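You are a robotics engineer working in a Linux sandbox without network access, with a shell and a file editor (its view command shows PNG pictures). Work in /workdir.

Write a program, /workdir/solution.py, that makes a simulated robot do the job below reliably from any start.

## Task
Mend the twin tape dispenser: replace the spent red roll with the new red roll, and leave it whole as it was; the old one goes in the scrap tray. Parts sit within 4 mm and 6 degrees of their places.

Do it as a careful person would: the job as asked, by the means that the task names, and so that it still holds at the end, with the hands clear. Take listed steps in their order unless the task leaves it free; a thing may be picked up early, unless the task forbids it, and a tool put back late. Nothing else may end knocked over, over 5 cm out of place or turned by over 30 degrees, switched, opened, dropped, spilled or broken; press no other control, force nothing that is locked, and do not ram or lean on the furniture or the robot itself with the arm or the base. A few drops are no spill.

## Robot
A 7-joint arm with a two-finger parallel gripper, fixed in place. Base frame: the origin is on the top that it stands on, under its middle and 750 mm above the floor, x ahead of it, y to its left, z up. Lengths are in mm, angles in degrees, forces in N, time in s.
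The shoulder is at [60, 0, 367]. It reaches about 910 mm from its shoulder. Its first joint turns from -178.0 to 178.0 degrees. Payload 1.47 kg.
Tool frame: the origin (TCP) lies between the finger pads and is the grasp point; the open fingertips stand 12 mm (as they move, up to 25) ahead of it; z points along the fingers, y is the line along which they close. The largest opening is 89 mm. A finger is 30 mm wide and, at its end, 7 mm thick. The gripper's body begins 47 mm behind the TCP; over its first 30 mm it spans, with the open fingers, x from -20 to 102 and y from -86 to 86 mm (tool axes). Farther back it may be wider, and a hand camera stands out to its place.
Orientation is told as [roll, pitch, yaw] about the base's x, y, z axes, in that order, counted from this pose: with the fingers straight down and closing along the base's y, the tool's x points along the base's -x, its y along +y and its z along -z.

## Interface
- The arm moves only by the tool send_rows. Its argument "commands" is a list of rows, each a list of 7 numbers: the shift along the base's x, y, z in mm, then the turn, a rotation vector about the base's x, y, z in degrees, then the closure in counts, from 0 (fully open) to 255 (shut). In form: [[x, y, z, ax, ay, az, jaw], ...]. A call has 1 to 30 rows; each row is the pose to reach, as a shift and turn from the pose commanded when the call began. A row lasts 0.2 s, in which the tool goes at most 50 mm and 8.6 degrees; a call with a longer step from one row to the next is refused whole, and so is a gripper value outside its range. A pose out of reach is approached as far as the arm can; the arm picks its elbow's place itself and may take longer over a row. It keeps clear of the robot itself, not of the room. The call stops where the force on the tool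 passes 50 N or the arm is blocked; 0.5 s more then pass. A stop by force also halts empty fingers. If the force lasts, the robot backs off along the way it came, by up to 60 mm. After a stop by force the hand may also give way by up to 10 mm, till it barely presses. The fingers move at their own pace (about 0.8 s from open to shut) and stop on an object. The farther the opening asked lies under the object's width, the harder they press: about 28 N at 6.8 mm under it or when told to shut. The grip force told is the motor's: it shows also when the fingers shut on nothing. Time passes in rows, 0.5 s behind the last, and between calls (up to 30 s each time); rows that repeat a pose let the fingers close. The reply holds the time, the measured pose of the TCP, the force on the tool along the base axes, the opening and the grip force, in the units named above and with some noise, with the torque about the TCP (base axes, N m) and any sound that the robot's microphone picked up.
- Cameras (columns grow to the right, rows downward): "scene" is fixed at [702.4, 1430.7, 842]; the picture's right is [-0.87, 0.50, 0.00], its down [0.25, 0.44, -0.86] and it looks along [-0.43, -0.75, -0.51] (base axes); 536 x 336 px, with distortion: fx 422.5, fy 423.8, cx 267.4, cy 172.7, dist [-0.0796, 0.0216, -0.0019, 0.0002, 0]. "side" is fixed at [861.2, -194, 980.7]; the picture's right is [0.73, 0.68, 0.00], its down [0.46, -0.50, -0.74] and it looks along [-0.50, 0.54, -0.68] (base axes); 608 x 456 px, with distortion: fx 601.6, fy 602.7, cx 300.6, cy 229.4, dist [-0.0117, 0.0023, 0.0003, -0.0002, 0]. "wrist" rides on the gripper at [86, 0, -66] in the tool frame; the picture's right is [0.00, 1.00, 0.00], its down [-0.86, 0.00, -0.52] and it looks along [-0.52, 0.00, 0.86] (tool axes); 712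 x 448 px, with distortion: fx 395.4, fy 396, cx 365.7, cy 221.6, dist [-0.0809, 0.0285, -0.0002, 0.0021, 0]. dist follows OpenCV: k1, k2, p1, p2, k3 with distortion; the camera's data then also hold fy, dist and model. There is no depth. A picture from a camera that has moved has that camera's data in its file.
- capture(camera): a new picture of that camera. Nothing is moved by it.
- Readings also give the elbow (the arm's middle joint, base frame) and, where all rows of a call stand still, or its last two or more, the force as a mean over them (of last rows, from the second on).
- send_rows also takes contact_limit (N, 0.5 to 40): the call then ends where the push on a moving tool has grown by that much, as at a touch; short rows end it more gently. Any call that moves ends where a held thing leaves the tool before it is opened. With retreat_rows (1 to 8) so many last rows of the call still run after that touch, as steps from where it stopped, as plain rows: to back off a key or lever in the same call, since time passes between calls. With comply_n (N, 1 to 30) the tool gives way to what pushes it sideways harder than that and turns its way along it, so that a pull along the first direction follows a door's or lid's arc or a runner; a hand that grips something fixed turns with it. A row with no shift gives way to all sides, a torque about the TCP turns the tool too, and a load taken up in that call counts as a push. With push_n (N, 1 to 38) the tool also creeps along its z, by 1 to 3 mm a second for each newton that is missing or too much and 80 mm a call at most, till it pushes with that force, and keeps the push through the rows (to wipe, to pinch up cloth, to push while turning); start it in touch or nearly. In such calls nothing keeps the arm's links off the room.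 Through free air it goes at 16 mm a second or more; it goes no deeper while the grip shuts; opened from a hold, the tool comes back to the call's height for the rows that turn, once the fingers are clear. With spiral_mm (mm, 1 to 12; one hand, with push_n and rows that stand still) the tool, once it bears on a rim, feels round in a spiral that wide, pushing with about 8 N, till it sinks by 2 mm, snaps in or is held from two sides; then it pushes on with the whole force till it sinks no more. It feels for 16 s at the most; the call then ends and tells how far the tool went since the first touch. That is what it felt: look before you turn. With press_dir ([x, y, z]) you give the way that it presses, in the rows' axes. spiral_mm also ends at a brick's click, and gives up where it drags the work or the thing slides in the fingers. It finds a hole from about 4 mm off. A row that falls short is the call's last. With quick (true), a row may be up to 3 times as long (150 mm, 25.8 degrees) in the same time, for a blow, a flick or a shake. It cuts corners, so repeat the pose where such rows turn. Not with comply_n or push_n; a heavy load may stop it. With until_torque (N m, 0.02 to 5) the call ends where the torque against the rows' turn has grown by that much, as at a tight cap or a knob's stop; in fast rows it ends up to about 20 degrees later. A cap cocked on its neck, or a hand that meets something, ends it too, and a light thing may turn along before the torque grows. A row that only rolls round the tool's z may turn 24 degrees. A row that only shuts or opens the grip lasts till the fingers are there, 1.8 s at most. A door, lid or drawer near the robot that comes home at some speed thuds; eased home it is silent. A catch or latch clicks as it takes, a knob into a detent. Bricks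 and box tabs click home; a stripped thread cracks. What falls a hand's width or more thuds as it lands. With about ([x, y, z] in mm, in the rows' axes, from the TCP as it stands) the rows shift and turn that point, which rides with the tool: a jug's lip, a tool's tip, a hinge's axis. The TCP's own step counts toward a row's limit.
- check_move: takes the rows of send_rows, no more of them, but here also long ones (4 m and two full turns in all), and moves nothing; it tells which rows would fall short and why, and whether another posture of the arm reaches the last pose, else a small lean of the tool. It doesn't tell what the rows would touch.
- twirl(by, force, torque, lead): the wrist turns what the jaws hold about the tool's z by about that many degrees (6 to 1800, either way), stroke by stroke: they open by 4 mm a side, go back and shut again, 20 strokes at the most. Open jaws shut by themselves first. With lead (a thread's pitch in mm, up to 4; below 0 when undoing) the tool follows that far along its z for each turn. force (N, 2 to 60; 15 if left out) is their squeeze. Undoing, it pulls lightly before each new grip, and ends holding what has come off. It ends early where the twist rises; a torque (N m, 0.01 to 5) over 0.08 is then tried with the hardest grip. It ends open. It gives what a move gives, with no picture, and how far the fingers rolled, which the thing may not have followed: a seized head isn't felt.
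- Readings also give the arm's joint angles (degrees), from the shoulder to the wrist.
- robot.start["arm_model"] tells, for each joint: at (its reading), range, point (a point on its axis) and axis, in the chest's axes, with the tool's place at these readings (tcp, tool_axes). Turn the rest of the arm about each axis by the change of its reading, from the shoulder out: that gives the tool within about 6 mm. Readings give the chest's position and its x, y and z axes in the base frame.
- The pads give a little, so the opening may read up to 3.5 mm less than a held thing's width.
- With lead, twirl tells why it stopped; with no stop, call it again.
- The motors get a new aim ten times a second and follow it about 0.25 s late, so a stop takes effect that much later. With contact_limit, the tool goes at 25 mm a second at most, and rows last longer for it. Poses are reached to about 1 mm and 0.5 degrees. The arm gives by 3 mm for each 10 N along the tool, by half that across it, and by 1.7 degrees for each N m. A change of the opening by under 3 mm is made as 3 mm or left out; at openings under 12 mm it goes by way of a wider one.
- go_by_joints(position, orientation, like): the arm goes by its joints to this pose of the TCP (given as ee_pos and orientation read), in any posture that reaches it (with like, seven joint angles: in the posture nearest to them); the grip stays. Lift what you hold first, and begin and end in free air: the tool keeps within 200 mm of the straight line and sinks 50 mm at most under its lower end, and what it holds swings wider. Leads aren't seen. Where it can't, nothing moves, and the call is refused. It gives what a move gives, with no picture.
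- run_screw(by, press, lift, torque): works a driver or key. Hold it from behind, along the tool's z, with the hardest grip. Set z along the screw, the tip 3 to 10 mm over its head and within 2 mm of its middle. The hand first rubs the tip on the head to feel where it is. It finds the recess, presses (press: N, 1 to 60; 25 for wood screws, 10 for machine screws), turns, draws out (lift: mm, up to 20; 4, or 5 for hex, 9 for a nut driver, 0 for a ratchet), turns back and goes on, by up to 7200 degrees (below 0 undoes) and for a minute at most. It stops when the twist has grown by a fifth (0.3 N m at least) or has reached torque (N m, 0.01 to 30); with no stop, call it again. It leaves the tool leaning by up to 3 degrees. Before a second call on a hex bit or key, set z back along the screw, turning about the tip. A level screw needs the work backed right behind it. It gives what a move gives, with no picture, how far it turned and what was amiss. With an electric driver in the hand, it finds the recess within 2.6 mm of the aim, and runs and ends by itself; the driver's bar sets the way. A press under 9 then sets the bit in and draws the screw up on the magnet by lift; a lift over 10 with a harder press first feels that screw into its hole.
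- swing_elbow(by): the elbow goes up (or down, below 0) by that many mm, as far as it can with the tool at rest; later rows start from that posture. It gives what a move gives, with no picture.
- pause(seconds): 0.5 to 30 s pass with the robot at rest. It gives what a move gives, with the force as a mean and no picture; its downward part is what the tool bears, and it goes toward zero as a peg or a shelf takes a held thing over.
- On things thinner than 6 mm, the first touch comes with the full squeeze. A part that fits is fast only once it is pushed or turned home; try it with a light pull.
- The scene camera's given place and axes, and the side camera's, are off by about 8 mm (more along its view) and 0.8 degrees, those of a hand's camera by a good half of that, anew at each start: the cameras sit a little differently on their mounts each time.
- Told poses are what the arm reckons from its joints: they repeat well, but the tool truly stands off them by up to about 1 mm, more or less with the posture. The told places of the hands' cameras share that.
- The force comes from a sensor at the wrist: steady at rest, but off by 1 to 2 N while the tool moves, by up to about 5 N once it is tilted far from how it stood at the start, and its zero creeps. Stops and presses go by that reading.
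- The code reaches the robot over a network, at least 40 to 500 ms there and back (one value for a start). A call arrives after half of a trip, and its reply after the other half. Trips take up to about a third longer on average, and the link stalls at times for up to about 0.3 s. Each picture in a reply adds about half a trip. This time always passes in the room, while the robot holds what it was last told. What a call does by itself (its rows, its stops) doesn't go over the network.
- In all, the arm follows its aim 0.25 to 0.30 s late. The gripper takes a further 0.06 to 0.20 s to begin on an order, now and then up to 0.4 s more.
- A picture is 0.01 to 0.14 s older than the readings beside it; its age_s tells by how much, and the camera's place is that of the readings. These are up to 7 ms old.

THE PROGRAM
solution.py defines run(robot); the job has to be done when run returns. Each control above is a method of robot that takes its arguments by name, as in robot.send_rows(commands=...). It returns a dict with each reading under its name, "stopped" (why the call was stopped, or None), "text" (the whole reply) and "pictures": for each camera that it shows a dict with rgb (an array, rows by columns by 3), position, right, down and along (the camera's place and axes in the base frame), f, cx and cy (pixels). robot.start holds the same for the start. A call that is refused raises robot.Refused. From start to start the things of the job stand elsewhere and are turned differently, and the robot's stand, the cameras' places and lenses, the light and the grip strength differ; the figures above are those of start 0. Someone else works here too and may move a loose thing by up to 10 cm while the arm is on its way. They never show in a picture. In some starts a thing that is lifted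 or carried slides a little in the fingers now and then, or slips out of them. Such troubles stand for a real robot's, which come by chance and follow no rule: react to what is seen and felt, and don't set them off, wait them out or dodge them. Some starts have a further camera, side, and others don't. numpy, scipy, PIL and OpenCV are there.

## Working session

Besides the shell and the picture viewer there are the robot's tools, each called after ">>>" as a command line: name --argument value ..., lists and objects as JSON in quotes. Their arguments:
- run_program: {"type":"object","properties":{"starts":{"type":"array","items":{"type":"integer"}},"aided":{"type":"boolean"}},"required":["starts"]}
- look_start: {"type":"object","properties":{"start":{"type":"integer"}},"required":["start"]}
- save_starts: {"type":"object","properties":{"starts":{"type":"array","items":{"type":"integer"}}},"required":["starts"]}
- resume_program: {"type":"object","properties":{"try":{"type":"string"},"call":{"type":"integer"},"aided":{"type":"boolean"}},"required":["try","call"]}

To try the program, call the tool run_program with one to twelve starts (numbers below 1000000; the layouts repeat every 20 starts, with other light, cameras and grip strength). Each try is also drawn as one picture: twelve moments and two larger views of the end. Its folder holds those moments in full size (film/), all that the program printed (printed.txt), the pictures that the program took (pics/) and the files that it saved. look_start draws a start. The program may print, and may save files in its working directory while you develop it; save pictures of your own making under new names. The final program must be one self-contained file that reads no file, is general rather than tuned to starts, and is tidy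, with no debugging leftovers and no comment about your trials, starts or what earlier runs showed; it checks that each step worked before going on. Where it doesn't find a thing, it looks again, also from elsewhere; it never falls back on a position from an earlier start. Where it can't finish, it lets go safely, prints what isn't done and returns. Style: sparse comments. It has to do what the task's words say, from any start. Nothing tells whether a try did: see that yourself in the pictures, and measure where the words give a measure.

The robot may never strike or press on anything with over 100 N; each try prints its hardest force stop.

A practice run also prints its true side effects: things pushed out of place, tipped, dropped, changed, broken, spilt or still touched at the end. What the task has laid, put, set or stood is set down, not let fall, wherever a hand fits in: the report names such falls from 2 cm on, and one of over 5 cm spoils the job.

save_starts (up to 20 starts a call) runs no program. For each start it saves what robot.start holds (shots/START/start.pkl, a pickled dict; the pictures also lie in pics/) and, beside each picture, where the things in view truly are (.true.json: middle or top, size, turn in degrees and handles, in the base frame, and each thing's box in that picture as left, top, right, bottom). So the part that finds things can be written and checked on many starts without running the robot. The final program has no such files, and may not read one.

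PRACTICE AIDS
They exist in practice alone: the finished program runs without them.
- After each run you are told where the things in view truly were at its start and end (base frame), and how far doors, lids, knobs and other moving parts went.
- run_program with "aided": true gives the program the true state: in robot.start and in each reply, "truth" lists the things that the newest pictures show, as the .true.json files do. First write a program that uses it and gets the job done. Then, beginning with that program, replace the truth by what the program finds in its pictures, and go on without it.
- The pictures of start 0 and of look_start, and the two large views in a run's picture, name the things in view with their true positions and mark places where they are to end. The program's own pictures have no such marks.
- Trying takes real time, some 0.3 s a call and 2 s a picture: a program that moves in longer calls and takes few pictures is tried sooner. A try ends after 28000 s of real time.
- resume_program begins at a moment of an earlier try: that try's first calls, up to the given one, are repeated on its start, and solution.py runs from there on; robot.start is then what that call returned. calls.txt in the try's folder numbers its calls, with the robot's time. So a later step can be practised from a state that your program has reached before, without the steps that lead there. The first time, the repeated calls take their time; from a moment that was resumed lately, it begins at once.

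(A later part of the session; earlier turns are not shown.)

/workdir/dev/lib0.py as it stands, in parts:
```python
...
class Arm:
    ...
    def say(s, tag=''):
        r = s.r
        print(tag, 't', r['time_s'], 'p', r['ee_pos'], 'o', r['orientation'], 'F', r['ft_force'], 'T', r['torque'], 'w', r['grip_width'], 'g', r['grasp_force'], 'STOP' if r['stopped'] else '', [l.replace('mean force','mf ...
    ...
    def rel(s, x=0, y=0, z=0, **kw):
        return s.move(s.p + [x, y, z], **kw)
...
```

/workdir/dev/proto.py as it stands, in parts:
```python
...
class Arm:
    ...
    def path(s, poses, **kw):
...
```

>>> run_program --starts '[0,8]' --aided true

```text
start 0: the program ran to its end; ended at 151 s after 113 calls; force stops 0; side effects: red roll is still touched; picture: runs/010_start0/film.png
truly, at the start (base frame, mm): ribbed spool middle [180.0, 391.0, 54.0], turned 64.0 degrees; ribbed spool middle [180.0, 329.0, 54.0], turned 67.0 degrees; green roll middle [180.0, 391.0, 54.0], turned 64.0 degrees; spool clip middle [180.0, 391.0, 74.0], turned 90.0 degrees; red roll middle [240.0, 200.0, 20.0], turned 159.0 degrees; spool clip middle [180.0, 329.0, 74.0], turned 90.0 degrees; dust hood middle [179.0, 360.0, 77.0], turned 90.0 degrees; spent red roll middle [180.0, 329.0, 54.0], turned 67.0 degrees; scrap tray top [190.0, 522.0, 14.0], turned 90.0 degrees; twin tape dispenser middle [200.0, 360.0, 37.0], turned 90.0 degrees; tape work board middle [180.0, 380.0, 5.0], turned 90.0 degrees; scrap tray middle [190.0, 522.0, 24.0], turned 90.0 degrees
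truly, at the end (base frame, mm): ribbed spool middle [180.0, 391.0, 54.0], turned 7.0 degrees; ribbed spool middle [153.0, 522.0, 38.0], turned 150.0 degrees; green roll middle [180.0, 391.0, 54.0], turned 7.0 degrees; spool clip middle [180.0, 391.0, 74.0], turned 90.0 degrees; red roll middle [239.0, 199.0, 63.0], turned 159.0 degrees; spool clip middle [62.0, 510.0, 17.0], turned 90.0 degrees; dust hood middle [130.0, 635.0, 35.0], turned -180.0 degrees; spent red roll middle [153.0, 521.0, 24.0], turned 150.0 degrees; scrap tray top [190.0, 522.0, 14.0], turned 90.0 degrees; twin tape dispenser middle [200.0, 360.0, 37.0], turned 90.0 degrees; tape work board middle [180.0, 380.0, 5.0], turned 90.0 degrees; tape dispenser middle [16.0, 174.0, 22.0], turned 91.0 degrees; scrap tray middle [190.0, 522.0, 24.0], turned 90.0 degrees; full tape roll middle [-67.0, 343.0, 6.0], turned 90.0 degrees
truly, parts that move: top pedestal drawer slides from 0 (shut) to 405 (open) mm: 0 at the start, 0 to 0 on the way, 0 at the end
130.0, 635.0, 35.0] -180.0 0
CLIP
   clip far 55.2 spool clip [180.0, 329.0, 74.0] 90.0 0
      trim [ 0.3 -0.2  0.1] [0.4 0.3 0.3]
   clip near 57.4 spool clip [180.0, 329.0, 74.0] 90.0 0
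      closed 18.0 27.8 [ 1.2 -0.3  0.3]
   clip grip 61.5 in hand [-0.2  0.1 28.9] yaw 90.0 tilt 0 w 18.0 j [68.4, 7.9, 1.5, 153.6, -0.3, 18.6, -19.9]
       63.8 ['heard: pop'] [ 0.7  0.1 -0.3]
      pop after -2.8
   clip up 65.0 in hand [ 0.5 -0.1 28.6] yaw 90.0 tilt 0 w 18.0 j [67.7, -1.9, 2.2, 153.4, 0.5, 28.6, -20.5]
   clip low 68.6 in hand [-0.6 -1.  29.1] yaw 90.0 tilt 0 w 18.0 j [86.2, 35.5, 3.3, 118.1, -4.0, 26.5, 2.5]
   clip parked 73.9 spool clip [62.0, 510.0, 17.0] 90.0 0
OLD
   old far 78.3 spent red roll [180.0, 329.0, 54.0] 175.0 90
      trim [ 0.3 -0.9 -0.5] [0.  1.2 0.8]
   old near 80.7 spent red roll [180.0, 329.0, 54.0] 175.0 90
      closed 36.7 28.3 [ 0.  -0.3  2.6]
   old grip 85.2 in hand [-0.6 -0.1 22.4] yaw 170.0 tilt 90 w 36.7 j [70.4, 13.8, -0.3, 153.0, 1.5, 13.2, -21.4]
   old up 88.2 in hand [-0.9  0.1 22.7] yaw 179.0 tilt 90 w 36.7 j [69.9, 0.0, 0.0, 153.6, 0.7, 26.4, -20.7]
   old low 93.2 in hand [ 0.2 -0.5 23.1] yaw -72.0 tilt 90 w 36.7 j [64.5, 39.3, 9.6, 109.7, -11.9, 32.2, -98.1]
   old stands 98.2 spent red roll [210.0, 523.0, 32.0] -90.0 90
   old stands2 104.9 spent red roll [210.0, 523.0, 32.0] -90.0 90
      trim [ 1.5 -0.6 -1.2] [-1.2  0.6  0.9]
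   p1 near 109.7 spent red roll [210.0, 523.0, 32.0] -90.0 90
      closed 36.7 27.5 [0.  0.1 0. ]
   p1 up 116.2 in hand [-3.3  0.1 18. ] yaw -90.0 tilt 90 w 36.7 j [65.8, 46.3, -7.3, 88.7, 39.8, 72.1, 38.2]
   p2 low 124.0 in hand [-3.4 -0.3 18. ] yaw 150.0 tilt 180 w 36.7 j [11.4, 69.1, 53.5, 111.8, -0.2, 32.8, -108.0]
       126.6 ['heard: pop'] [-0.2 -0.2 -0.2]
   p2 popped 128.2 in hand [-3.1  0.5 18.5] yaw 150.0 tilt 180 w 36.7 j [12.4, 71.0, 52.2, 110.5, -0.8, 32.2, -108.8]
   spool stands 131.4 ribbed spool [153.0, 522.0, 38.0] 150.0 179
NEW
   new far 137.6 red roll [240.0, 200.0, 20.0] 159.0 0
      trim [0.3 0.4 0.1] [-0.5 -0.5  0. ]
   new near 140.6 red roll [240.0, 200.0, 20.0] 159.0 0
      closed 54.0 27.4 [0.5 0.2 0.3]
       147.2 ["out of reach, approached as far as the arm can: row 2 (row 2: the arm would meet the robot's body; short by 34.0 mm and 0.0 degrees)"] [0.5 0.  0.1]
FAILED reach
ribbed spool [153.0, 522.0, 38.0] 179
spool clip [62.0, 510.0, 17.0] 0
dust hood [130.0, 635.0, 35.0] 0
red roll [239.0, 199.0, 63.0] 0
spent red roll [153.0, 521.0, 24.0] 180

start 8: the program ran to its end; ended at 161 s after 114 calls; force stops 0; side effects: red roll is still touched; picture: runs/010_start8/film.png
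truly, at the start (base frame, mm): ribbed spool middle [391.0, 20.0, 54.0], turned -25.0 degrees; ribbed spool middle [329.0, 20.0, 54.0], turned -24.0 degrees; green roll middle [391.0, 20.0, 54.0], turned -25.0 degrees; spool clip middle [391.0, 20.0, 74.0], turned 0.0 degrees; red roll middle [263.0, 123.0, 17.0], turned 114.0 degrees; spool clip middle [329.0, 20.0, 74.0], turned 0.0 degrees; dust hood middle [360.0, 21.0, 77.0], turned 0.0 degrees; spent red roll middle [329.0, 20.0, 54.0], turned -24.0 degrees; scrap tray top [522.0, 10.0, 14.0], turned 0.0 degrees; scrap tray middle [522.0, 10.0, 24.0], turned 0.0 degrees; twin tape dispenser middle [360.0, 0.0, 37.0], turned 0.0 degrees; tape work board middle [380.0, 20.0, 5.0], turned 0.0 degrees; tape dispenser leaflet middle [698.0, 255.0, 133.0], turned 5.0 degrees; full tape roll middle [343.0, 267.0, 6.0], turned 0.0 degrees
truly, at the end (base frame, mm): ribbed spool middle [390.0, 21.0, 54.0], turned 90.0 degrees; ribbed spool middle [523.0, 46.0, 38.0], turned 71.0 degrees; green roll middle [390.0, 21.0, 54.0], turned 90.0 degrees; spool clip middle [390.0, 21.0, 74.0], turned 1.0 degrees; red roll middle [263.0, 123.0, 55.0], turned 114.0 degrees; spool clip middle [512.0, 138.0, 17.0], turned 0.0 degrees; dust hood middle [635.0, 69.0, 35.0], turned 90.0 degrees; spent red roll middle [523.0, 47.0, 24.0], turned 71.0 degrees; scrap tray top [522.0, 10.0, 14.0], turned 0.0 degrees; tape dispenser middle [174.0, 184.0, 22.0], turned 1.0 degrees; tape spool middle [174.0, 198.0, 33.0], turned 28.0 degrees; nearly used-up tape end middle [171.0, 187.0, 18.0], turned -179.0 degrees; nearly used-up tape roll middle [171.0, 198.0, 33.0], turned 16.0 degrees; twin tape dispenser middle [359.0, 1.0, 37.0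], turned 1.0 degrees; tape work board middle [380.0, 20.0, 5.0], turned 0.0 degrees; full tape end middle [322.0, 275.0, 6.0], turned 152.0 degrees
truly, parts that move: top pedestal drawer slides from 0 (shut) to 405 (open) mm: 0 at the start, 0 to 0 on the way, 0 at the end
 closed 18.0 27.7 [-1.   2.5  1. ]
   clip grip 62.8 in hand [ 0.5  0.6 28.5] yaw 0.0 tilt 0 w 18.0 j [-31.4, -4.4, 39.1, 169.3, 11.7, 14.5, -3.9]
       65.2 ['heard: pop'] [-0.2 -0.1 -0.2]
      pop after -6.7
   clip up 66.3 in hand [ 1.1 -0.2 28.3] yaw 0.0 tilt 0 w 18.0 j [-24.1, -20.2, 34.1, 168.4, 22.4, 30.6, -11.1]
   MOVED tape dispenser leaflet [698.0, 255.0, 133.0] [699.0, 257.0, 133.0] 5.0
   clip low 70.3 in hand [ 0.4  0.3 28.4] yaw 0.0 tilt 0 w 18.0 j [-13.0, 35.3, 27.3, 125.5, -35.4, 26.8, 42.4]
   MOVED tape dispenser leaflet [699.0, 257.0, 133.0] [700.0, 263.0, 133.0] 3.0
   clip parked 75.6 spool clip [512.0, 138.0, 17.0] 0.0 0
OLD
   old far 80.2 spent red roll [328.0, 20.0, 54.0] 90.0 90
      trim [-0.5 -0.3  0.2] [-0.2 -0.3  0.2]
   old near 82.8 spent red roll [328.0, 20.0, 54.0] 90.0 90
       87.9 ['heard: pop'] [ 0.  -0.5  0.1]
      closed 36.7 28.1 [ 0.  -0.5  0.1]
   old grip 87.9 in hand [-0.5  0.1 21.6] yaw -117.0 tilt 90 w 36.7 j [-35.2, 6.6, 31.9, 167.4, -27.2, 8.1, 23.4]
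   old up 90.9 in hand [ 0.5 -0.1 21.9] yaw -116.0 tilt 90 w 36.7 j [-33.4, -19.3, 45.5, 168.2, 28.8, 28.9, -15.5]
   old low 96.3 in hand [-1.2 -0.2 21.6] yaw -15.0 tilt 90 w 36.7 j [-35.0, 34.0, 30.8, 127.3, -38.0, 27.7, -64.2]
   old stands 101.5 spent red roll [521.0, -11.0, 32.0] 0.0 90
   old stands2 108.3 spent red roll [521.0, -11.0, 32.0] 0.0 90
      trim [ 0.  -0.1 -0.5] [ 0.3 -0.3  1. ]
   p1 near 113.4 spent red roll [521.0, -11.0, 32.0] 0.0 90
      closed 36.7 27.7 [-0.3 -1.9 -0.8]
   p1 up 120.3 in hand [-3.  -0.8 18.3] yaw -2.0 tilt 90 w 36.7 j [-40.1, 31.4, 24.0, 120.5, 32.7, 48.5, 46.0]
   p2 low 128.3 in hand [-4.   0.2 19.8] yaw 71.0 tilt 179 w 36.7 j [-42.4, 60.5, 16.6, 109.6, -114.1, -41.3, 19.8]
   p2 popped 132.5 in hand [-4.1  0.5 19.5] yaw 71.0 tilt 179 w 36.7 j [-42.1, 63.5, 16.1, 107.7, -113.7, -41.0, 18.4]
   spool stands 135.7 ribbed spool [523.0, 46.0, 38.0] 71.0 175
NEW
   new far 145.9 red roll [263.0, 123.0, 17.0] 114.0 16
      trim [ 0.1 -0.2 -0.5] [ 0.2 -0.1  0.5]
   new near 149.8 red roll [263.0, 123.0, 17.0] 114.0 16
      closed 54.0 27.8 [-0.2 -0.3  0.6]
       157.0 ["out of reach, approached as far as the arm can: row 2 (row 2: the arm can't take that pose from this posture; short by 39.0 mm and 0.0 degrees)"] [-0.5 -0.3 -0.6]
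FAILED reach
ribbed spool [523.0, 46.0, 38.0] 175
spool clip [512.0, 138.0, 17.0] 0
dust hood [635.0, 69.0, 35.0] 0
red roll [263.0, 123.0, 55.0] 16
spent red roll [523.0, 47.0, 24.0] 180
```

```bash
cd /workdir && tail -14 runs/010_start0/calls.txt; tail -14 runs/010_start8/calls.txt; head -50 runs/010_start8/printed.txt
```

```text
100 132.9 s send_rows
101 136.3 s send_rows
102 137.6 s send_rows
103 137.8 s capture
104 139.6 s send_rows
105 140.6 s send_rows
106 140.8 s capture
107 144.1 s send_rows
108 146.0 s send_rows
109 147.2 s send_rows
110 147.5 s capture
111 150.4 s pause
112 150.6 s capture
113 151.0 s capture
101 141.6 s send_rows
102 144.5 s send_rows
103 145.9 s send_rows
104 146.2 s capture
105 148.8 s send_rows
106 149.8 s send_rows
107 150.0 s capture
108 153.4 s send_rows
109 155.5 s send_rows
110 157.0 s send_rows
111 157.3 s capture
112 160.2 s pause
113 160.4 s capture
114 160.8 s capture
time_s: 6.7
ee_pos: [380.3, -20.3, 299.5]
orientation: [-0.1, 0.1, 89.9]
ft_force: [0.1, 0.3, 0.2]
torque: [-0.03, 0.02, -0.01]
grip_width: 88.7
grasp_force: 0.1
joint angles: [-21.8, -29.2, 16.9, 147.8, 9.2, 60.6, 78.6]
elbow: [-25.9, 51.0, 647.1]
chest position: [0.2, -0.1, 367.1]
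chest axes: [[1.0, 0.0, 0.0], [0.0, 1.0, 0.0], [0.0, 0.0, 1.0]]
HOOD
      trim [ 0.7 -1.  -1.1] [-0.8  0.7  1. ]
   hood near 31.3 dust hood [360.0, 21.0, 77.0] 0.0 0
      closed 10.1 28.3 [ 0.2 -0.6  0.1]
   hood grip 35.5 in hand [-0.   0.1 45.8] yaw 0.0 tilt 0 w 10.1 j [-24.4, -4.7, 30.1, 163.6, 7.3, 20.5, 88.6]
       38.9 ['heard: pop'] [-0.4  1.2  0.1]
      pop after -8.3
   hood up 40.1 in hand [ 0.5 -0.3 45.7] yaw 0.0 tilt 0 w 10.1 j [-22.4, -21.9, 29.0, 160.8, 16.4, 39.9, 81.9]
   hood low 45.1 in hand [-1.1  1.5 46.4] yaw 90.0 tilt 0 w 10.1 j [-15.8, 43.8, 25.9, 100.0, -26.7, 42.5, 24.0]
   hood parked 50.9 dust hood [635.0, 69.0, 35.0] 90.0 0
CLIP
   clip far 56.2 spool clip [328.0, 20.0, 74.0] 1.0 0
      trim [-0.3 -0.2  0.1] [ 0.  -0.5  0.6]
   clip near 58.6 spool clip [328.0, 20.0, 74.0] 1.0 0
      closed 18.0 27.7 [-1.   2.5  1. ]
   clip grip 62.8 in hand [ 0.5  0.6 28.5] yaw 0.0 tilt 0 w 18.0 j [-31.4, -4.4, 39.1, 169.3, 11.7, 14.5, -3.9]
       65.2 ['heard: pop'] [-0.2 -0.1 -0.2]
      pop after -6.7
   clip up 66.3 in hand [ 1.1 -0.2 28.3] yaw 0.0 tilt 0 w 18.0 j [-24.1, -20.2, 34.1, 168.4, 22.4, 30.6, -11.1]
   MOVED tape dispenser leaflet [698.0, 255.0, 133.0] [699.0, 257.0, 133.0] 5.0
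   clip low 70.3 in hand [ 0.4  0.3 28.4] yaw 0.0 tilt 0 w 18.0 j [-13.0, 35.3, 27.3, 125.5, -35.4, 26.8, 42.4]
   MOVED tape dispenser leaflet [699.0, 257.0, 133.0] [700.0, 263.0, 133.0] 3.0
   clip parked 75.6 spool clip [512.0, 138.0, 17.0] 0.0 0
OLD
   old far 80.2 spent red roll [328.0, 20.0, 54.0] 90.0 90
      trim [-0.5 -0.3  0.2] [-0.2 -0.3  0.2]
   old near 82.8 spent red roll [328.0, 20.0, 54.0] 90.0 90
       87.9 ['heard: pop'] [ 0.  -0.5  0.1]
      closed 36.7 28.1 [ 0.  -0.5  0.1]
   old grip 87.9 in hand [-0.5  0.1 21.6] yaw -117.0 tilt 90 w 36.7 j [-35.2, 6.6, 31.9, 167.4, -27.2, 8.1, 23.4]
   old up 90.9 in hand [ 0.5 -0.1 21.9] yaw -116.0 tilt 90 w 36.7 j [-33.4, -19.3, 45.5, 168.2, 28.8, 28.9, -15.5]
   old low 96.3 in hand [-1.2 -0.2 21.6] yaw -15.0 tilt 90 w 36.7 j [-35.0, 34.0, 30.8, 127.3, -38.0, 27.7, -64.2]
   old stands 101.5 spent red roll [521.0, -11.0, 32.0] 0.0 90
   old stands2 108.3 spent red roll [521.0, -11.0, 32.0] 0.0 90
      trim [ 0.  -0.1 -0.5] [ 0.3 -0.3  1. ]
   p1 near 113.4 spent red roll [521.0, -11.0, 32.0] 0.0 90
      closed 36.7 27.7 [-0.3 -1.9 -0.8]
   p1 up 120.3 in hand [-3.  -0.8 18.3] yaw -2.0 tilt 90 w 36.7 j [-40.1, 31.4, 24.0, 120.5, 32.7, 48.5, 46.0]
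   p2 low 128.3 in hand [-4.   0.2 19.8] yaw 71.0 tilt 179 w 36.7 j [-42.4, 60.5, 16.6, 109.6, -114.1, -41.3, 19.8]
```

View /workdir/runs/010_start8/film.png

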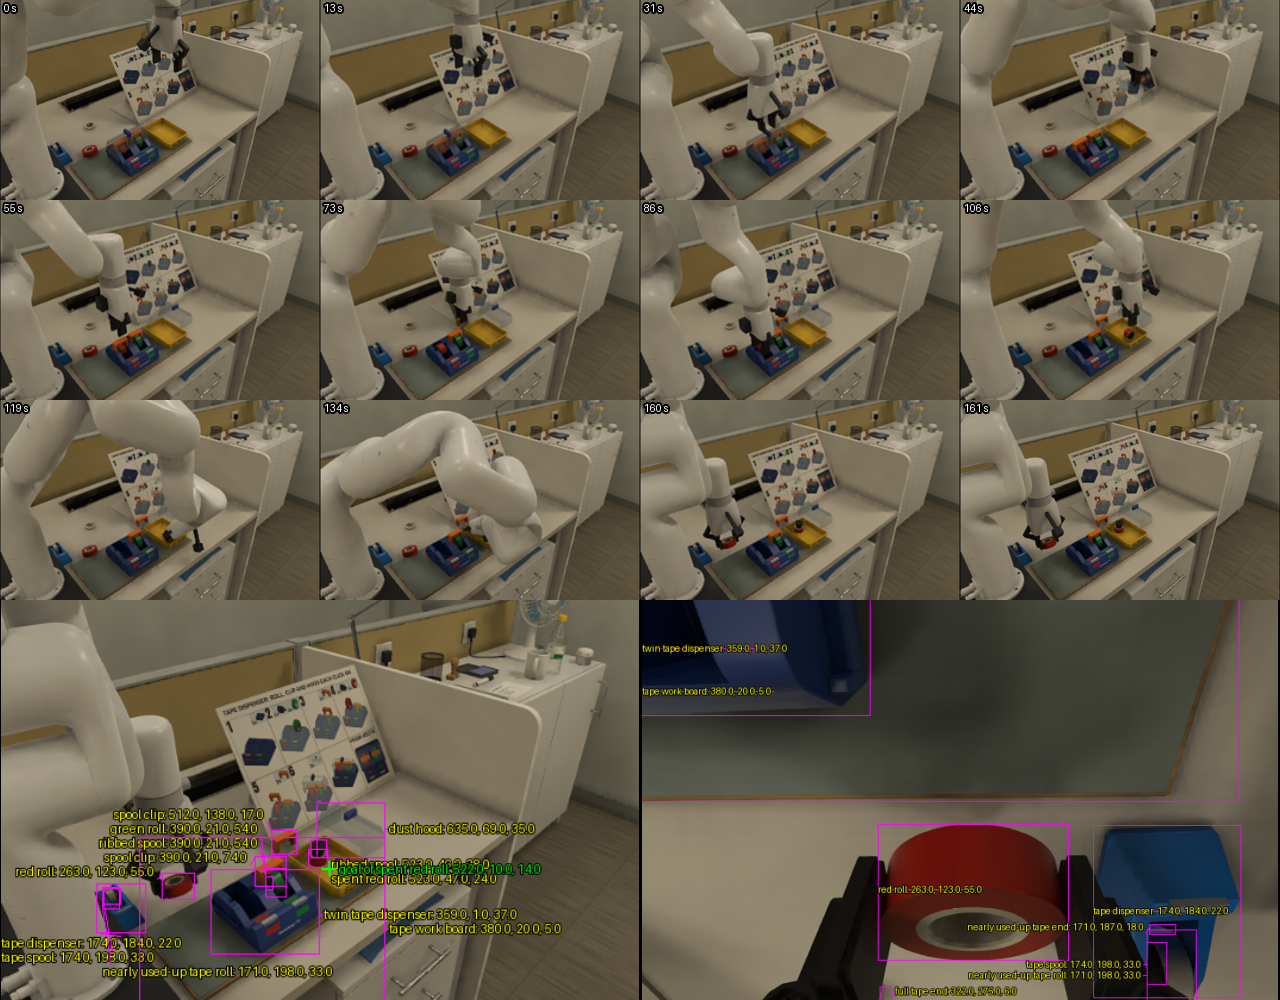

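```bash
cd /workdir && cat dev/lib0.py > solution.py && cat >> solution.py <<'E'
def run(robot):
    a=Arm(robot); a.say(); print(a.r['text'])
    for rows in ([[0,0,z,0,0,0,255] for z in (38,76,115)], [[0,0,z,0,0,0,255] for z in range(10,130,10)],[[z*.3,z*.3,z,0,0,0,255] for z in (30,60,90,120)]):
        r=robot.check_move(commands=rows); print(r.keys()); print(r['text'])
    for k in range(12):
        r=a.rel(z=10,say=False); print(r['ee_pos'],r['joint angles'],r['elbow'],[l for l in r['text'].split('\n') if 'reach' in l])
E
```

```text
(no output)
```

>>> resume_program --try "010_start0" --call 108 --aided true

```text
start 0: the program ran to its end; ended at 159 s after 15 calls; force stops 0; side effects: red roll is still touched; picture: runs/011_start0/film.png
truly, at the start (base frame, mm): ribbed spool middle [180.0, 391.0, 54.0], turned 64.0 degrees; ribbed spool middle [180.0, 329.0, 54.0], turned 67.0 degrees; green roll middle [180.0, 391.0, 54.0], turned 64.0 degrees; spool clip middle [180.0, 391.0, 74.0], turned 90.0 degrees; red roll middle [240.0, 200.0, 20.0], turned 159.0 degrees; spool clip middle [180.0, 329.0, 74.0], turned 90.0 degrees; dust hood middle [179.0, 360.0, 77.0], turned 90.0 degrees; spent red roll middle [180.0, 329.0, 54.0], turned 67.0 degrees; scrap tray top [190.0, 522.0, 14.0], turned 90.0 degrees; twin tape dispenser middle [200.0, 360.0, 37.0], turned 90.0 degrees; tape work board middle [180.0, 380.0, 5.0], turned 90.0 degrees; scrap tray middle [190.0, 522.0, 24.0], turned 90.0 degrees
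truly, at the end (base frame, mm): ribbed spool middle [180.0, 391.0, 54.0], turned 7.0 degrees; ribbed spool middle [153.0, 522.0, 38.0], turned 150.0 degrees; green roll middle [180.0, 391.0, 54.0], turned 7.0 degrees; spool clip middle [180.0, 391.0, 74.0], turned 90.0 degrees; red roll middle [239.0, 199.0, 140.0], turned 159.0 degrees; spool clip middle [62.0, 510.0, 17.0], turned 90.0 degrees; dust hood middle [130.0, 635.0, 35.0], turned -180.0 degrees; spent red roll middle [153.0, 521.0, 24.0], turned 150.0 degrees; scrap tray top [190.0, 522.0, 14.0], turned 90.0 degrees; twin tape dispenser middle [200.0, 360.0, 37.0], turned 90.0 degrees; tape work board middle [180.0, 380.0, 5.0], turned 90.0 degrees; tape dispenser middle [16.0, 174.0, 22.0], turned 91.0 degrees; scrap tray middle [190.0, 522.0, 24.0], turned 90.0 degrees; full tape roll middle [-67.0, 343.0, 6.0], turned 90.0 degrees
truly, parts that move: top pedestal drawer slides from 0 (shut) to 405 (open) mm: 0 at the start, 0 to 0 on the way, 0 at the end
 t 146.0 p [239.3, 200.1, 36.2] o [-0.3, 0.1, -89.9] F [0.5, 0.2, 0.3] T [-0.04, 0.07, 0.0] w 54.0 g 28.0  ['mf: [0.41, -0.05, 0.63]']
time_s: 146.0
ee_pos: [239.3, 200.1, 36.2]
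orientation: [-0.3, 0.1, -89.9]
ft_force: [0.5, 0.2, 0.3]
mean force: [0.41, -0.05, 0.63]
torque: [-0.04, 0.07, 0.0]
grip_width: 54.0
grasp_force: 28.0
joint angles: [-96.7, -21.5, 161.4, 158.0, 77.0, 7.2, -101.1]
elbow: [93.9, 150.2, 622.1]
joints allow a turn about the tool's z of: [280.0, -80.0]
chest position: [0.1, -0.0, 367.0]
chest axes: [[1.0, 0.0, 0.0], [0.0, 1.0, 0.0], [0.0, 0.0, 1.0]]
dict_keys(['stopped', 'text', 'would fall short', 'truth', 'pictures'])
would fall short: row 2 (row 2: the arm would meet the robot's body; short by 33.0 mm and 0.0 degrees; another posture of the arm reaches the last pose)
dict_keys(['stopped', 'text', 'would fall short', 'truth', 'pictures'])
would fall short: row 5 (row 5: the arm would meet the robot's body; short by 6.0 mm and 0.0 degrees; another posture of the arm reaches the last pose)
dict_keys(['stopped', 'text', 'every row is in reach', 'truth', 'pictures'])
every row is in reach
[239.4, 200.1, 46.0] [-93.4, -18.5, 157.5, 160.1, 69.7, 7.8, -94.5] [88.1, 138.2, 629.0] []
[240.0, 200.1, 56.1] [-89.4, -15.6, 152.4, 162.1, 61.7, 8.5, -87.8] [83.0, 124.4, 637.1] []
[239.2, 200.0, 66.5] [-83.7, -12.1, 145.1, 164.3, 52.2, 9.2, -79.9] [77.9, 105.9, 643.8] []
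[239.5, 199.7, 76.7] [-76.0, -8.6, 134.8, 166.4, 40.4, 9.9, -70.9] [77.0, 86.9, 651.2] []
[239.1, 199.2, 86.0] [-69.0, -3.6, 122.5, 168.6, 19.8, 10.2, -56.1] [85.1, 59.2, 657.9] []
[239.6, 199.1, 96.4] [-73.4, 3.2, 117.7, 169.2, -11.2, 12.6, -34.9] [102.1, 20.9, 661.0] []
[239.3, 199.3, 106.8] [-80.0, 8.1, 120.9, 168.8, -23.2, 16.9, -26.7] [107.1, -7.0, 661.1] []
[239.4, 199.8, 116.4] [-83.8, 12.0, 123.4, 168.5, -28.2, 20.7, -23.2] [107.0, -28.0, 660.1] []
[239.0, 199.9, 126.9] [-86.5, 16.0, 125.6, 168.2, -31.4, 24.7, -21.0] [105.9, -49.1, 656.9] []
[239.8, 200.0, 136.9] [-88.3, 19.5, 127.3, 167.8, -33.0, 28.4, -19.8] [104.1, -66.9, 654.1] []
[239.2, 199.6, 146.7] [-89.8, 23.0, 128.8, 167.6, -34.1, 32.1, -18.9] [100.9, -83.9, 650.0] []
[239.7, 199.8, 156.5] [-90.7, 26.0, 130.1, 167.2, -34.4, 35.5, -18.4] [99.1, -99.0, 645.0] []
```

```bash
cd /workdir && cat > dev/kin.py <<'E'
import numpy as np
from scipy.spatial.transform import Rotation as Rot
from scipy.optimize import least_squares
R0 = np.diag([-1.0, 1.0, -1.0]); UP = np.array([0, 0, 1.0])
def tool(roll=0, pitch=0, yaw=0): return Rot.from_euler('xyz', [roll, pitch, yaw], degrees=True).as_matrix() @ R0
def rotv(v): return Rot.from_rotvec(np.asarray(v, float), degrees=True).as_matrix()
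def vec(R): return Rot.from_matrix(R).as_rotvec(degrees=True)
def aim(az, lean=0): return tool(0, lean, az - 180)
def wrap(a): return (a + 180) % 360 - 180
class Kin:
    def __init__(s, start):
        m = start['arm_model']; C = np.array(start['chest axes']).T; o = np.array(start['chest position'])
        s.q0 = np.array(m['at']); s.range = np.array(m['range'])
        s.point = np.array(m['point']) @ C.T + o; s.axis = np.array(m['axis']) @ C.T
        s.axis /= np.linalg.norm(s.axis, axis=1)[:, None]
        s.tcp = C @ m['tcp'] + o; s.axes = C @ np.array(m['tool_axes']).T
    def fk(s, q, jac=False):
        R, t, W, P = np.eye(3), np.zeros(3), [], []
        for a, c, T in zip(s.axis, s.point, rotv(s.axis * (q - s.q0)[:, None])):
            W.append(R @ a); P.append(R @ c + t)
            R, t = R @ T, t + R @ (c - T @ c)
        p = R @ s.tcp + t
        if not jac: return p, R @ s.axes
        W = np.array(W)
        return p, R @ s.axes, np.vstack([np.radians(np.cross(W, p - np.array(P)).T), W.T * 4]), np.array(P)
    def ik(s, p, R, q=None, j3=0):
        if q is None:
            w = p - R[:, 2] * 247; rad = np.degrees(np.arctan2(w[1], w[0] - 60))
            q = np.array([rad, 20, 0, 110, 0, 50, wrap(rad - np.degrees(np.arctan2(R[1, 1], R[0, 1])) - 90)])
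        q = np.array(q, float); q[2] = j3; free = [0, 1, 3, 4, 5, 6]
        for k in range(200):
            p1, R1, J, _ = s.fk(q, True); e = np.r_[p - p1, 4 * vec(R @ R1.T)]
            if np.linalg.norm(e) < 0.05: return q
            J = J[:, free]; d = J.T @ np.linalg.solve(J @ J.T + np.eye(6) * 0.01, e)
            q[free] += d * min(1, 8 / np.abs(d).max())
        return None
E
cat > /tmp/k1.py <<'E'
import sys,pickle,json; sys.path.insert(0,'/workdir/dev')
from kin import *
np.set_printoptions(suppress=True,precision=0,linewidth=200)
for st in (8,6,3,0,14,17):
    d=pickle.load(open(f'/workdir/shots/{st}/start.pkl','rb')); K=Kin(d)
    t=json.load(open(f'/workdir/shots/{st}/pics/000_side.true.json')); t=t if isinstance(t,list) else t.get('things',t)
    D=[x for x in t if x['name']=='twin tape dispenser'][0]; yaw=D['yaw']; O=np.array([*D['centre'][:2],0]); F=rotv([0,0,yaw])
    print(st,O,yaw,F.T@([60,0,0]-O))
    W=lambda x,y,z:O+F@[x,y,z]; A=lambda a,l=0:aim(yaw+a,l)
    for n,p,R in [('hood',W(0,21,122),A(-90)),('hood up',W(0,21,190),A(-90)),('old',W(-31,20,75),A(0)),('old up',W(-31,20,150),A(0)),('park',W(275,70,80),A(0)),
       ('tray',W(162,-10,55),A(90)),('P1',W(162,-20,48),A(-90,-38)),('P1 up',W(162,-20,130),A(-90,-38)),('P2',W(155,30,50),A(65,52)),('P2 up',W(155,30,130),A(65,52)),('P2 90',W(162,30,50),A(90,52)),
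       ('T',W(-40,10,80),A(55,57)),('T up',W(-40,10,150),A(55,57)),('T 70',W(-40,10,80),A(70,57)),('T 90',W(-40,10,80),A(90,57)),('roll',W(-160,-40,36),A(0)),('roll',W(-100,100,36),A(-90))]:
        q=K.ik(p,R)
        if q is None: print('   ',n,'none'); continue
        J=K.fk(q,True)[2]
        print('   %-8s'%n,q,'%.2f'%np.linalg.svd(J)[1][-1])
E
python3 /tmp/k1.py
```

```text
8 [360.   0.   0.] 0.0 [-300.    0.    0.]
   hood     [  4.  -4.   0. 163.  -0.  20.  94.] 0.99
   hood up  [  4. -19.   0. 161.  -0.  38.  94.] 1.77
   old      [  4.   5.   0. 168.  -0.   6.   4.] 0.43
   old up   [  4. -17.   0. 169.  -0.  28.   4.] 1.47
   park     [  7.  41.   0. 101.  -0.  37.   7.] 1.63
   tray     [ -1.  30.   0. 129.  -0.  21. -91.] 1.43
   P1       [-16.  39.   0. 116.  51.  50.  32.] 1.70
   P1 up    [-17.  27.   0. 120.  45.  56.  39.] 1.81
   P2       [ -15.   37.    0.  128.   89.   51. -161.] 1.66
   P2 up    [ -15.   23.    0.  134.   82.   52. -150.] 1.70
   P2 90    [ -16.   44.    0.  113.   60.   61. -155.] 1.80
   T        [ -37.   20.    0.  163.   90.   57. -183.] 1.69
   T up     [ -38.   -3.    0.  170.   79.   59. -165.] 1.49
   T 70     [ -36.   22.    0.  156.   73.   57. -178.] 1.87
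   T 90     [ -32.   26.    0.  147.   55.   61. -173.] 2.05
   roll     [-16.  20.   0. 186.   0. -26. -16.] 0.87
   roll     [ 27.  16.   0. 174.   0. -10. 117.] 0.77
6 [410. -50.   0.] 0.0 [-350.   50.    0.]
   hood     [ -5.   4.   0. 154.  -0.  22.  85.] 1.06
   hood up  [ -5.  -9.   0. 152.  -0.  37.  85.] 1.61
   old      [ -5.  11.   0. 159.  -0.  10.  -5.] 0.71
   old up   [ -5.  -7.   0. 159.  -0.  28.  -5.] 1.29
   park     [ 2. 49.  0. 87. -0. 44.  2.] 1.43
   tray     [ -7.  36.   0. 117.  -0.  27. -97.] 1.70
   P1       [-20.  47.   0. 101.  44.  56.  37.] 1.63
   P1 up    [-21.  36.   0. 104.  40.  62.  42.] 1.69
   P2       [ -19.   43.    0.  116.   79.   53. -153.] 1.70
   P2 up    [ -20.   30.    0.  121.   74.   55. -144.] 1.76
   P2 90    [ -20.   52.    0.   98.   53.   67. -149.] 1.65
   T        [ -39.   24.    0.  152.   83.   57. -175.] 1.82
   T up     [ -40.    6.    0.  158.   75.   60. -161.] 1.91
   T 70     [ -39.   27.    0.  144.   67.   60. -170.] 1.96
   T 90     [ -35.   32.    0.  134.   49.   66. -167.] 2.04
   roll     [-25.  16.   0. 176.   0. -12. -25.] 0.81
   roll     [ 11.  17.   0. 169.   0.  -6. 101.] 0.72
3 [ 410. -250.    0.] 0.0 [-350.  250.    0.]
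   hood     [-33.  13.   0. 140.   0.  27.  57.] 1.30
   hood up  [-33.   3.   0. 138.   0.  38.  57.] 1.62
   old      [-36.  19.   0. 144.   0.  17. -36.] 1.08
   old up   [-36.   5.   0. 145.   0.  30. -36.] 1.34
   park     [-16.  54.   0.  78.   0.  48. -16.] 1.28
   tray     [ -27.   44.    0.  102.    0.   34. -117.] 1.64
   P1       [-39.  65.   0.  66.  29.  77.  37.] 1.05
   P1 up    [-39.  55.   0.  69.  29.  83.  40.] 1.13
   P2       [ -41.   55.    0.   91.   56.   67. -144.] 1.57
   P2 up    [ -41.   44.    0.   96.   53.   71. -139.] 1.64
   P2 90    [ -39.   70.    0.   62.   38.   88. -144.] 1.00
   T        [ -62.   37.    0.  122.   54.   68. -160.] 1.94
   T up     [ -63.   26.    0.  126.   51.   73. -154.] 2.02
   T 70     [ -60.   42.    0.  113.   42.   75. -160.] 1.87
   T 90     [ -55.   48.    0.  101.   29.   84. -162.] 1.72
   roll     [-57.  23.   0. 152.   0.   5. -57.] 0.94
   roll     [-31.  19.   0. 162.   0.  -1.  59.] 0.76
0 [200. 360.   0.] 90.0 [-360.  140.    0.]
   hood     [ 72.   8.   0. 148.   0.  24.  72.] 1.15
   hood up  [ 72.  -4.   0. 146.   0.  37.  72.] 1.59
   old      [ 70.  14.   0. 153.   0.  13. -20.] 0.86
   old up   [ 70.  -2.   0. 153.   0.  28. -20.] 1.28
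   park     [84. 52.  0. 82.  0. 46. -6.] 1.35
   tray     [  74.   40.    0.  110.    0.   30. -106.] 1.74
   P1       [61. 54.  0. 87. 36. 65. 37.] 1.44
   P1 up    [60. 44.  0. 90. 35. 71. 42.] 1.50
   P2       [  61.   48.    0.  106.   67.   58. -148.] 1.72
   P2 up    [  60.   36.    0.  111.   63.   61. -142.] 1.78
   P2 90    [  61.   59.    0.   84.   45.   75. -146.] 1.43
   T        [  39.   29.    0.  139.   68.   61. -167.] 1.95
   T up     [  38.   15.    0.  144.   63.   65. -158.] 2.06
   T 70     [  41.   33.    0.  131.   54.   66. -165.] 2.00
   T 90     [  45.   38.    0.  120.   38.   73. -164.] 1.95
   roll     [ 48.  18.   0. 166.  -0.  -4. -42.] 0.73
   roll     [ 81.  18.   0. 167.  -0.  -5.  81.] 0.72
14 [250. 410.   0.] 90.0 [-410.  190.    0.]
   hood     [ 68.  17.   0. 135.  -0.  29.  68.] 1.41
   hood up  [ 68.   7.   0. 133.   0.  40.  68.] 1.67
   old      [ 66.  21.   0. 140.  -0.  19. -24.] 1.20
   old up   [ 66.   8.   0. 140.  -0.  31. -24.] 1.40
   park     [ 80.  65.   0.  57.   0.  58. -10.] 0.86
   tray     [  71.   49.    0.   92.    0.   39. -109.] 1.52
   P1       [58. 68.  0. 60. 33. 77. 44.] 0.93
   P1 up    [58. 59.  0. 64. 32. 81. 46.] 1.02
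   P2       [  58.   57.    0.   88.   61.   63. -140.] 1.53
   P2 up    [  58.   46.    0.   93.   58.   66. -135.] 1.60
   P2 90    [  58.   73.    0.   55.   42.   86. -138.] 0.86
   T        [  40.   35.    0.  126.   65.   63. -160.] 1.93
   T up     [  39.   24.    0.  130.   61.   67. -153.] 2.00
   T 70     [  41.   40.    0.  117.   51.   70. -158.] 1.90
   T 90     [  45.   47.    0.  103.   37.   80. -159.] 1.75
   roll     [ 47.  22.   0. 153.  -0.   4. -43.] 0.91
   roll     [ 74.  21.   0. 156.  -0.   3.  74.] 0.85
17 [150. 410.   0.] 90.0 [-410.   90.    0.]
   hood     [ 80.  13.   0. 140.   0.  27.  80.] 1.29
   hood up  [ 80.   3.   0. 139.   0.  38.  80.] 1.61
   old      [ 79.  18.   0. 146.   0.  16. -10.] 1.05
   old up   [ 79.   4.   0. 146.   0.  30. -10.] 1.32
   park     [88. 62.  0. 63.  0. 55. -2.] 0.98
   tray     [  80.   45.    0.  100.    0.   35. -100.] 1.62
   P1       [67. 58.  0. 80. 39. 65. 43.] 1.34
   P1 up    [67. 48.  0. 83. 37. 70. 47.] 1.39
   P2       [  68.   51.    0.  100.   72.   56. -144.] 1.66
   P2 up    [  68.   39.    0.  106.   68.   58. -137.] 1.72
   P2 90    [  67.   63.    0.   76.   49.   75. -141.] 1.31
   T        [  52.   29.    0.  139.   79.   58. -167.] 1.86
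   T up     [  51.   15.    0.  144.   74.   61. -156.] 1.95
   T 70     [  52.   33.    0.  131.   63.   63. -163.] 1.96
   T 90     [  54.   39.    0.  119.   46.   71. -161.] 1.93
   roll     [ 62.  19.   0. 164.  -0.  -2. -28.] 0.75
   roll     [ 92.  20.   0. 159.   0.   1.  92.] 0.81
```

```bash
cd /workdir && cat > /tmp/k2.py <<'E'
import sys,pickle,json; sys.path.insert(0,'/workdir/dev')
from kin import *
np.set_printoptions(suppress=True,precision=0,linewidth=200)
for st in range(20):
    T={}
    for c in ('side','scene','wrist'):
        t=json.load(open(f'/workdir/shots/{st}/pics/000_{c}.true.json')); t=t if isinstance(t,list) else t.get('things',t)
        for x in t:
            if 'centre' in x: T[x['name']]=x
    D=T['twin tape dispenser']; yaw=D['yaw']; O=np.array([*D['centre'][:2],0]); F=rotv([0,0,yaw])
    L=lambda n: F.T@(np.array(T[n]['centre'])-O) if n in T else None
    c=np.array(T['red roll']['centre'])
    print(st,O,yaw,'sh',(F.T@([60,0,0]-O))[:2],'roll',L('red roll'),T['red roll']['tilt'],'r %.0f'%np.hypot(c[0]-60,c[1]),'leaf',L('tape dispenser leaflet'),T.get('tape dispenser leaflet',{}).get('yaw',0)-yaw,T.get('tape dispenser leaflet',{}).get('size'),L('tape dispenser'),L('full tape roll'))
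print(T.keys())
E
python3 /tmp/k2.py
cat dev/kin.py > solution.py; cat >> solution.py <<'E'
def run(robot):
    np.set_printoptions(suppress=True,precision=0,linewidth=200)
    K=Kin(robot.start)
    def go(p,R,j3=0):
        p=np.array(p,float); q=K.ik(p,R,j3=j3)
        try: r=robot.go_by_joints(position=list(p),orientation=list(Rot.from_matrix(R@R0).as_euler('xyz',degrees=True)),like=list(q))
        except robot.Refused as e: print('refused',p,q,e); return
        print(r['time_s'],p,r['ee_pos'],q,r['joint angles'],r['stopped'])
    def chk(rows): print('    ',robot.check_move(commands=rows)['text'][:200])
    go([380,-20,300],aim(-90)); go([380,-20,250],aim(0))
    for p,az in (([329,20,190],0),([300,0,190],0),([263,123,190],-90),([263,123,190],0),([230,120,190],-90),([230,-100,190],0),([200,200,190],45),([170,200,190],45),([60,250,190],90),([250,-180,190],-45)):
        go(p,aim(az)); 
        chk([[0,0,-z,0,0,0,0] for z in (30,60,90,120,150,120,90,60,30,0)])
E
```

```text
0 [200. 360.   0.] 90.0 sh [-360.  140.] roll [-160.  -40.   20.] 0 r 269 leaf None -90.0 None None NoneTraceback (most recent call last):
  File "/tmp/k2.py", line 10, in <module>
    D=T['twin tape dispenser']; yaw=D['yaw']; O=np.array([*D['centre'][:2],0]); F=rotv([0,0,yaw])
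      ~^^^^^^^^^^^^^^^^^^^^^^^
KeyError: 'twin tape dispenser'
```

>>> run_program --starts '[8]'

```text
start 8: the program ran to its end; ended at 32 s after 22 calls; force stops 0; side effects: none; picture: runs/012_start8/film.png
truly, at the start (base frame, mm): ribbed spool middle [391.0, 20.0, 54.0], turned -25.0 degrees; ribbed spool middle [329.0, 20.0, 54.0], turned -24.0 degrees; green roll middle [391.0, 20.0, 54.0], turned -25.0 degrees; spool clip middle [391.0, 20.0, 74.0], turned 0.0 degrees; red roll middle [263.0, 123.0, 17.0], turned 114.0 degrees; spool clip middle [329.0, 20.0, 74.0], turned 0.0 degrees; dust hood middle [360.0, 21.0, 77.0], turned 0.0 degrees; spent red roll middle [329.0, 20.0, 54.0], turned -24.0 degrees; scrap tray top [522.0, 10.0, 14.0], turned 0.0 degrees; scrap tray middle [522.0, 10.0, 24.0], turned 0.0 degrees; twin tape dispenser middle [360.0, 0.0, 37.0], turned 0.0 degrees; tape work board middle [380.0, 20.0, 5.0], turned 0.0 degrees; tape dispenser leaflet middle [698.0, 255.0, 133.0], turned 5.0 degrees; full tape roll middle [343.0, 267.0, 6.0], turned 0.0 degrees
truly, at the end (base frame, mm): ribbed spool middle [391.0, 20.0, 54.0], turned -25.0 degrees; ribbed spool middle [329.0, 20.0, 54.0], turned -24.0 degrees; green roll middle [391.0, 20.0, 54.0], turned -25.0 degrees; spool clip middle [391.0, 20.0, 74.0], turned 0.0 degrees; red roll middle [263.0, 123.0, 17.0], turned 114.0 degrees; spool clip middle [329.0, 20.0, 74.0], turned 0.0 degrees; dust hood middle [360.0, 21.0, 77.0], turned 0.0 degrees; spent red roll middle [329.0, 20.0, 54.0], turned -24.0 degrees; scrap tray top [522.0, 10.0, 14.0], turned 0.0 degrees; twin tape dispenser middle [360.0, 0.0, 37.0], turned 0.0 degrees; tape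 work board middle [380.0, 20.0, 5.0], turned 0.0 degrees; scrap tray middle [522.0, 10.0, 24.0], turned 0.0 degrees; tape dispenser middle [174.0, 184.0, 22.0], turned 1.0 degrees; tape spool middle [174.0, 198.0, 33.0], turned 28.0 degrees; nearly used-up tape roll middle [171.0, 198.0, 33.0], turned 16.0 degrees
5.6 [380. -20. 300.] [379.8, -19.8, 299.9] [ -4. -28.   0. 148.  -0.  60.  86.] [-4.0, -27.8, 0.5, 147.8, 0.0, 60.2, 86.5] None
8.3 [380. -20. 250.] [380.2, -20.3, 249.7] [ -4. -23.   0. 153.  -0.  50.  -4.] [-3.2, -23.1, -0.4, 153.0, -0.3, 50.3, -3.4] None
9.6 [329.  20. 190.] [328.9, 20.5, 189.8] [  4. -26.   0. 167.  -0.  39.   4.] [3.9, -26.3, 0.6, 167.0, 0.2, 39.4, 4.3] None
     every row is in reach
11.0 [300.   0. 190.] [299.6, -0.1, 190.0] [  0. -35.   0. 172.  -0.  42.   0.] [0.0, -34.9, -0.1, 172.5, -0.1, 42.5, 0.0] None
     every row is in reach
14.6 [263. 123. 190.] [262.7, 123.2, 190.2] [ 31. -36.   0. 173.  -0.  43. 121.] [31.0, -35.5, 0.5, 172.8, 0.3, 43.0, 121.2] None
     every row is in reach
17.6 [263. 123. 190.] [262.8, 123.1, 190.0] [ 31. -36.   0. 173.  -0.  43.  31.] [31.4, -35.6, 0.0, 172.9, -0.3, 42.8, 31.7] None
     every row is in reach
20.7 [230. 120. 190.] [229.4, 120.4, 189.8] [ 35. -46.   0. 178.  -0.  48. 125.] [34.6, -46.3, 1.2, 178.2, 1.0, 48.0, 124.8] None
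     every row is in reach
refused [ 230. -100.  190.] [-30. -51.   0. 180.  -0.  51. -30.] it found no way there; nothing moved
     every row is in reach
24.7 [200. 200. 190.] [200.0, 200.1, 190.0] [ 55. -34.   0. 172.  -0.  42.  10.] [55.1, -33.4, -0.1, 171.6, 0.0, 41.9, 10.1] None
     every row is in reach
26.1 [170. 200. 190.] [169.8, 200.3, 190.1] [ 61. -39.   0. 174.  -0.  44.  16.] [60.1, -38.6, 1.6, 174.5, 1.3, 44.2, 15.5] None
     would fall short: row 5 (row 5: the arm would meet the robot's body; short by 17.0 mm and 0.0 degrees; another posture of the arm reaches the last pose)
27.9 [ 60. 250. 190.] [59.9, 250.3, 190.2] [ 90. -32.   0. 171.  -0.  41.   0.] [88.7, -31.4, 1.7, 170.3, 1.1, 41.4, -0.7] None
     every row is in reach
31.6 [ 250. -180.  190.] [249.8, -179.9, 189.8] [-43. -29.   0. 169.  -0.  40.   2.] [-42.7, -28.4, -0.9, 168.5, -0.6, 40.0, 2.1] None
     every row is in reach
```

```bash
cd /workdir && cat > /tmp/k2.py <<'E'
import sys,pickle,json; sys.path.insert(0,'/workdir/dev')
from kin import *
np.set_printoptions(suppress=True,precision=0,linewidth=200)
for st in range(20):
    T={}
    for c in ('side','scene','wrist'):
        t=json.load(open(f'/workdir/shots/{st}/pics/000_{c}.true.json')); t=t if isinstance(t,list) else t.get('things',t)
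        for x in t:
            if 'centre' in x: T[x['name']]=x
    D=T['tape work board']; yaw=D['yaw']; F=rotv([0,0,yaw]); O=np.array([*D['centre'][:2],0])-F@[20,20,0]
    L=lambda n: F.T@(np.array(T[n]['centre'])-O) if n in T else None
    c=np.array(T['red roll']['centre']) if 'red roll' in T else np.zeros(3)
    print(st,O,yaw,'sh',(F.T@([60,0,0]-O))[:2],'roll',L('red roll'),T.get('red roll',{}).get('tilt'),'r %.0f'%np.hypot(c[0]-60,c[1]),'leaf',L('tape dispenser leaflet'),T.get('tape dispenser leaflet',{}).get('yaw',0)-yaw,T.get('tape dispenser leaflet',{}).get('size'),L('tape dispenser'),L('full tape roll'))
print(T.keys())
E
python3 /tmp/k2.py
```

```text
0 [200. 360.   0.] 90.0 sh [-360.  140.] roll [-160.  -40.   20.] 0 r 269 leaf None -90.0 None None None
1 [150. 360.   0.] 90.0 sh [-360.   90.] roll [-130.  -18.   20.] 0 r 254 leaf [312. 296. 133.] 5.0 [420.0, 193.0, 265.0] [-186.  184.   22.] [-17. 267.   6.]
2 [250. 360.   0.] 90.0 sh [-360.  190.] roll [-189.   19.   16.] 15 r 242 leaf None -90.0 None None None
3 [ 410. -250.    0.] 0.0 sh [-350.  250.] roll [-114.   94.   20.] 0 r 283 leaf None 0.0 None [-186.  184.   22.] None
4 [250. 410.   0.] 90.0 sh [-410.  190.] roll [-40. 118.  18.] 19 r 377 leaf None -90.0 None [-186.  184.   22.] [-17. 267.   6.]
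5 [200. 360.   0.] 90.0 sh [-360.  140.] roll [-148.  -60.   20.] 0 r 291 leaf [277. 252. 133.] 0.0 [420.0, 193.0, 265.0] [-186.  184.   22.] [-17. 267.   6.]
6 [410. -50.   0.] 0.0 sh [-350.   50.] roll [-115.  -47.   20.] 0 r 254 leaf None 0.0 None None NoneTraceback (most recent call last):
  File "/tmp/k2.py", line 10, in <module>
    D=T['tape work board']; yaw=D['yaw']; F=rotv([0,0,yaw]); O=np.array([*D['centre'][:2],0])-F@[20,20,0]
      ~^^^^^^^^^^^^^^^^^^^
KeyError: 'tape work board'
```

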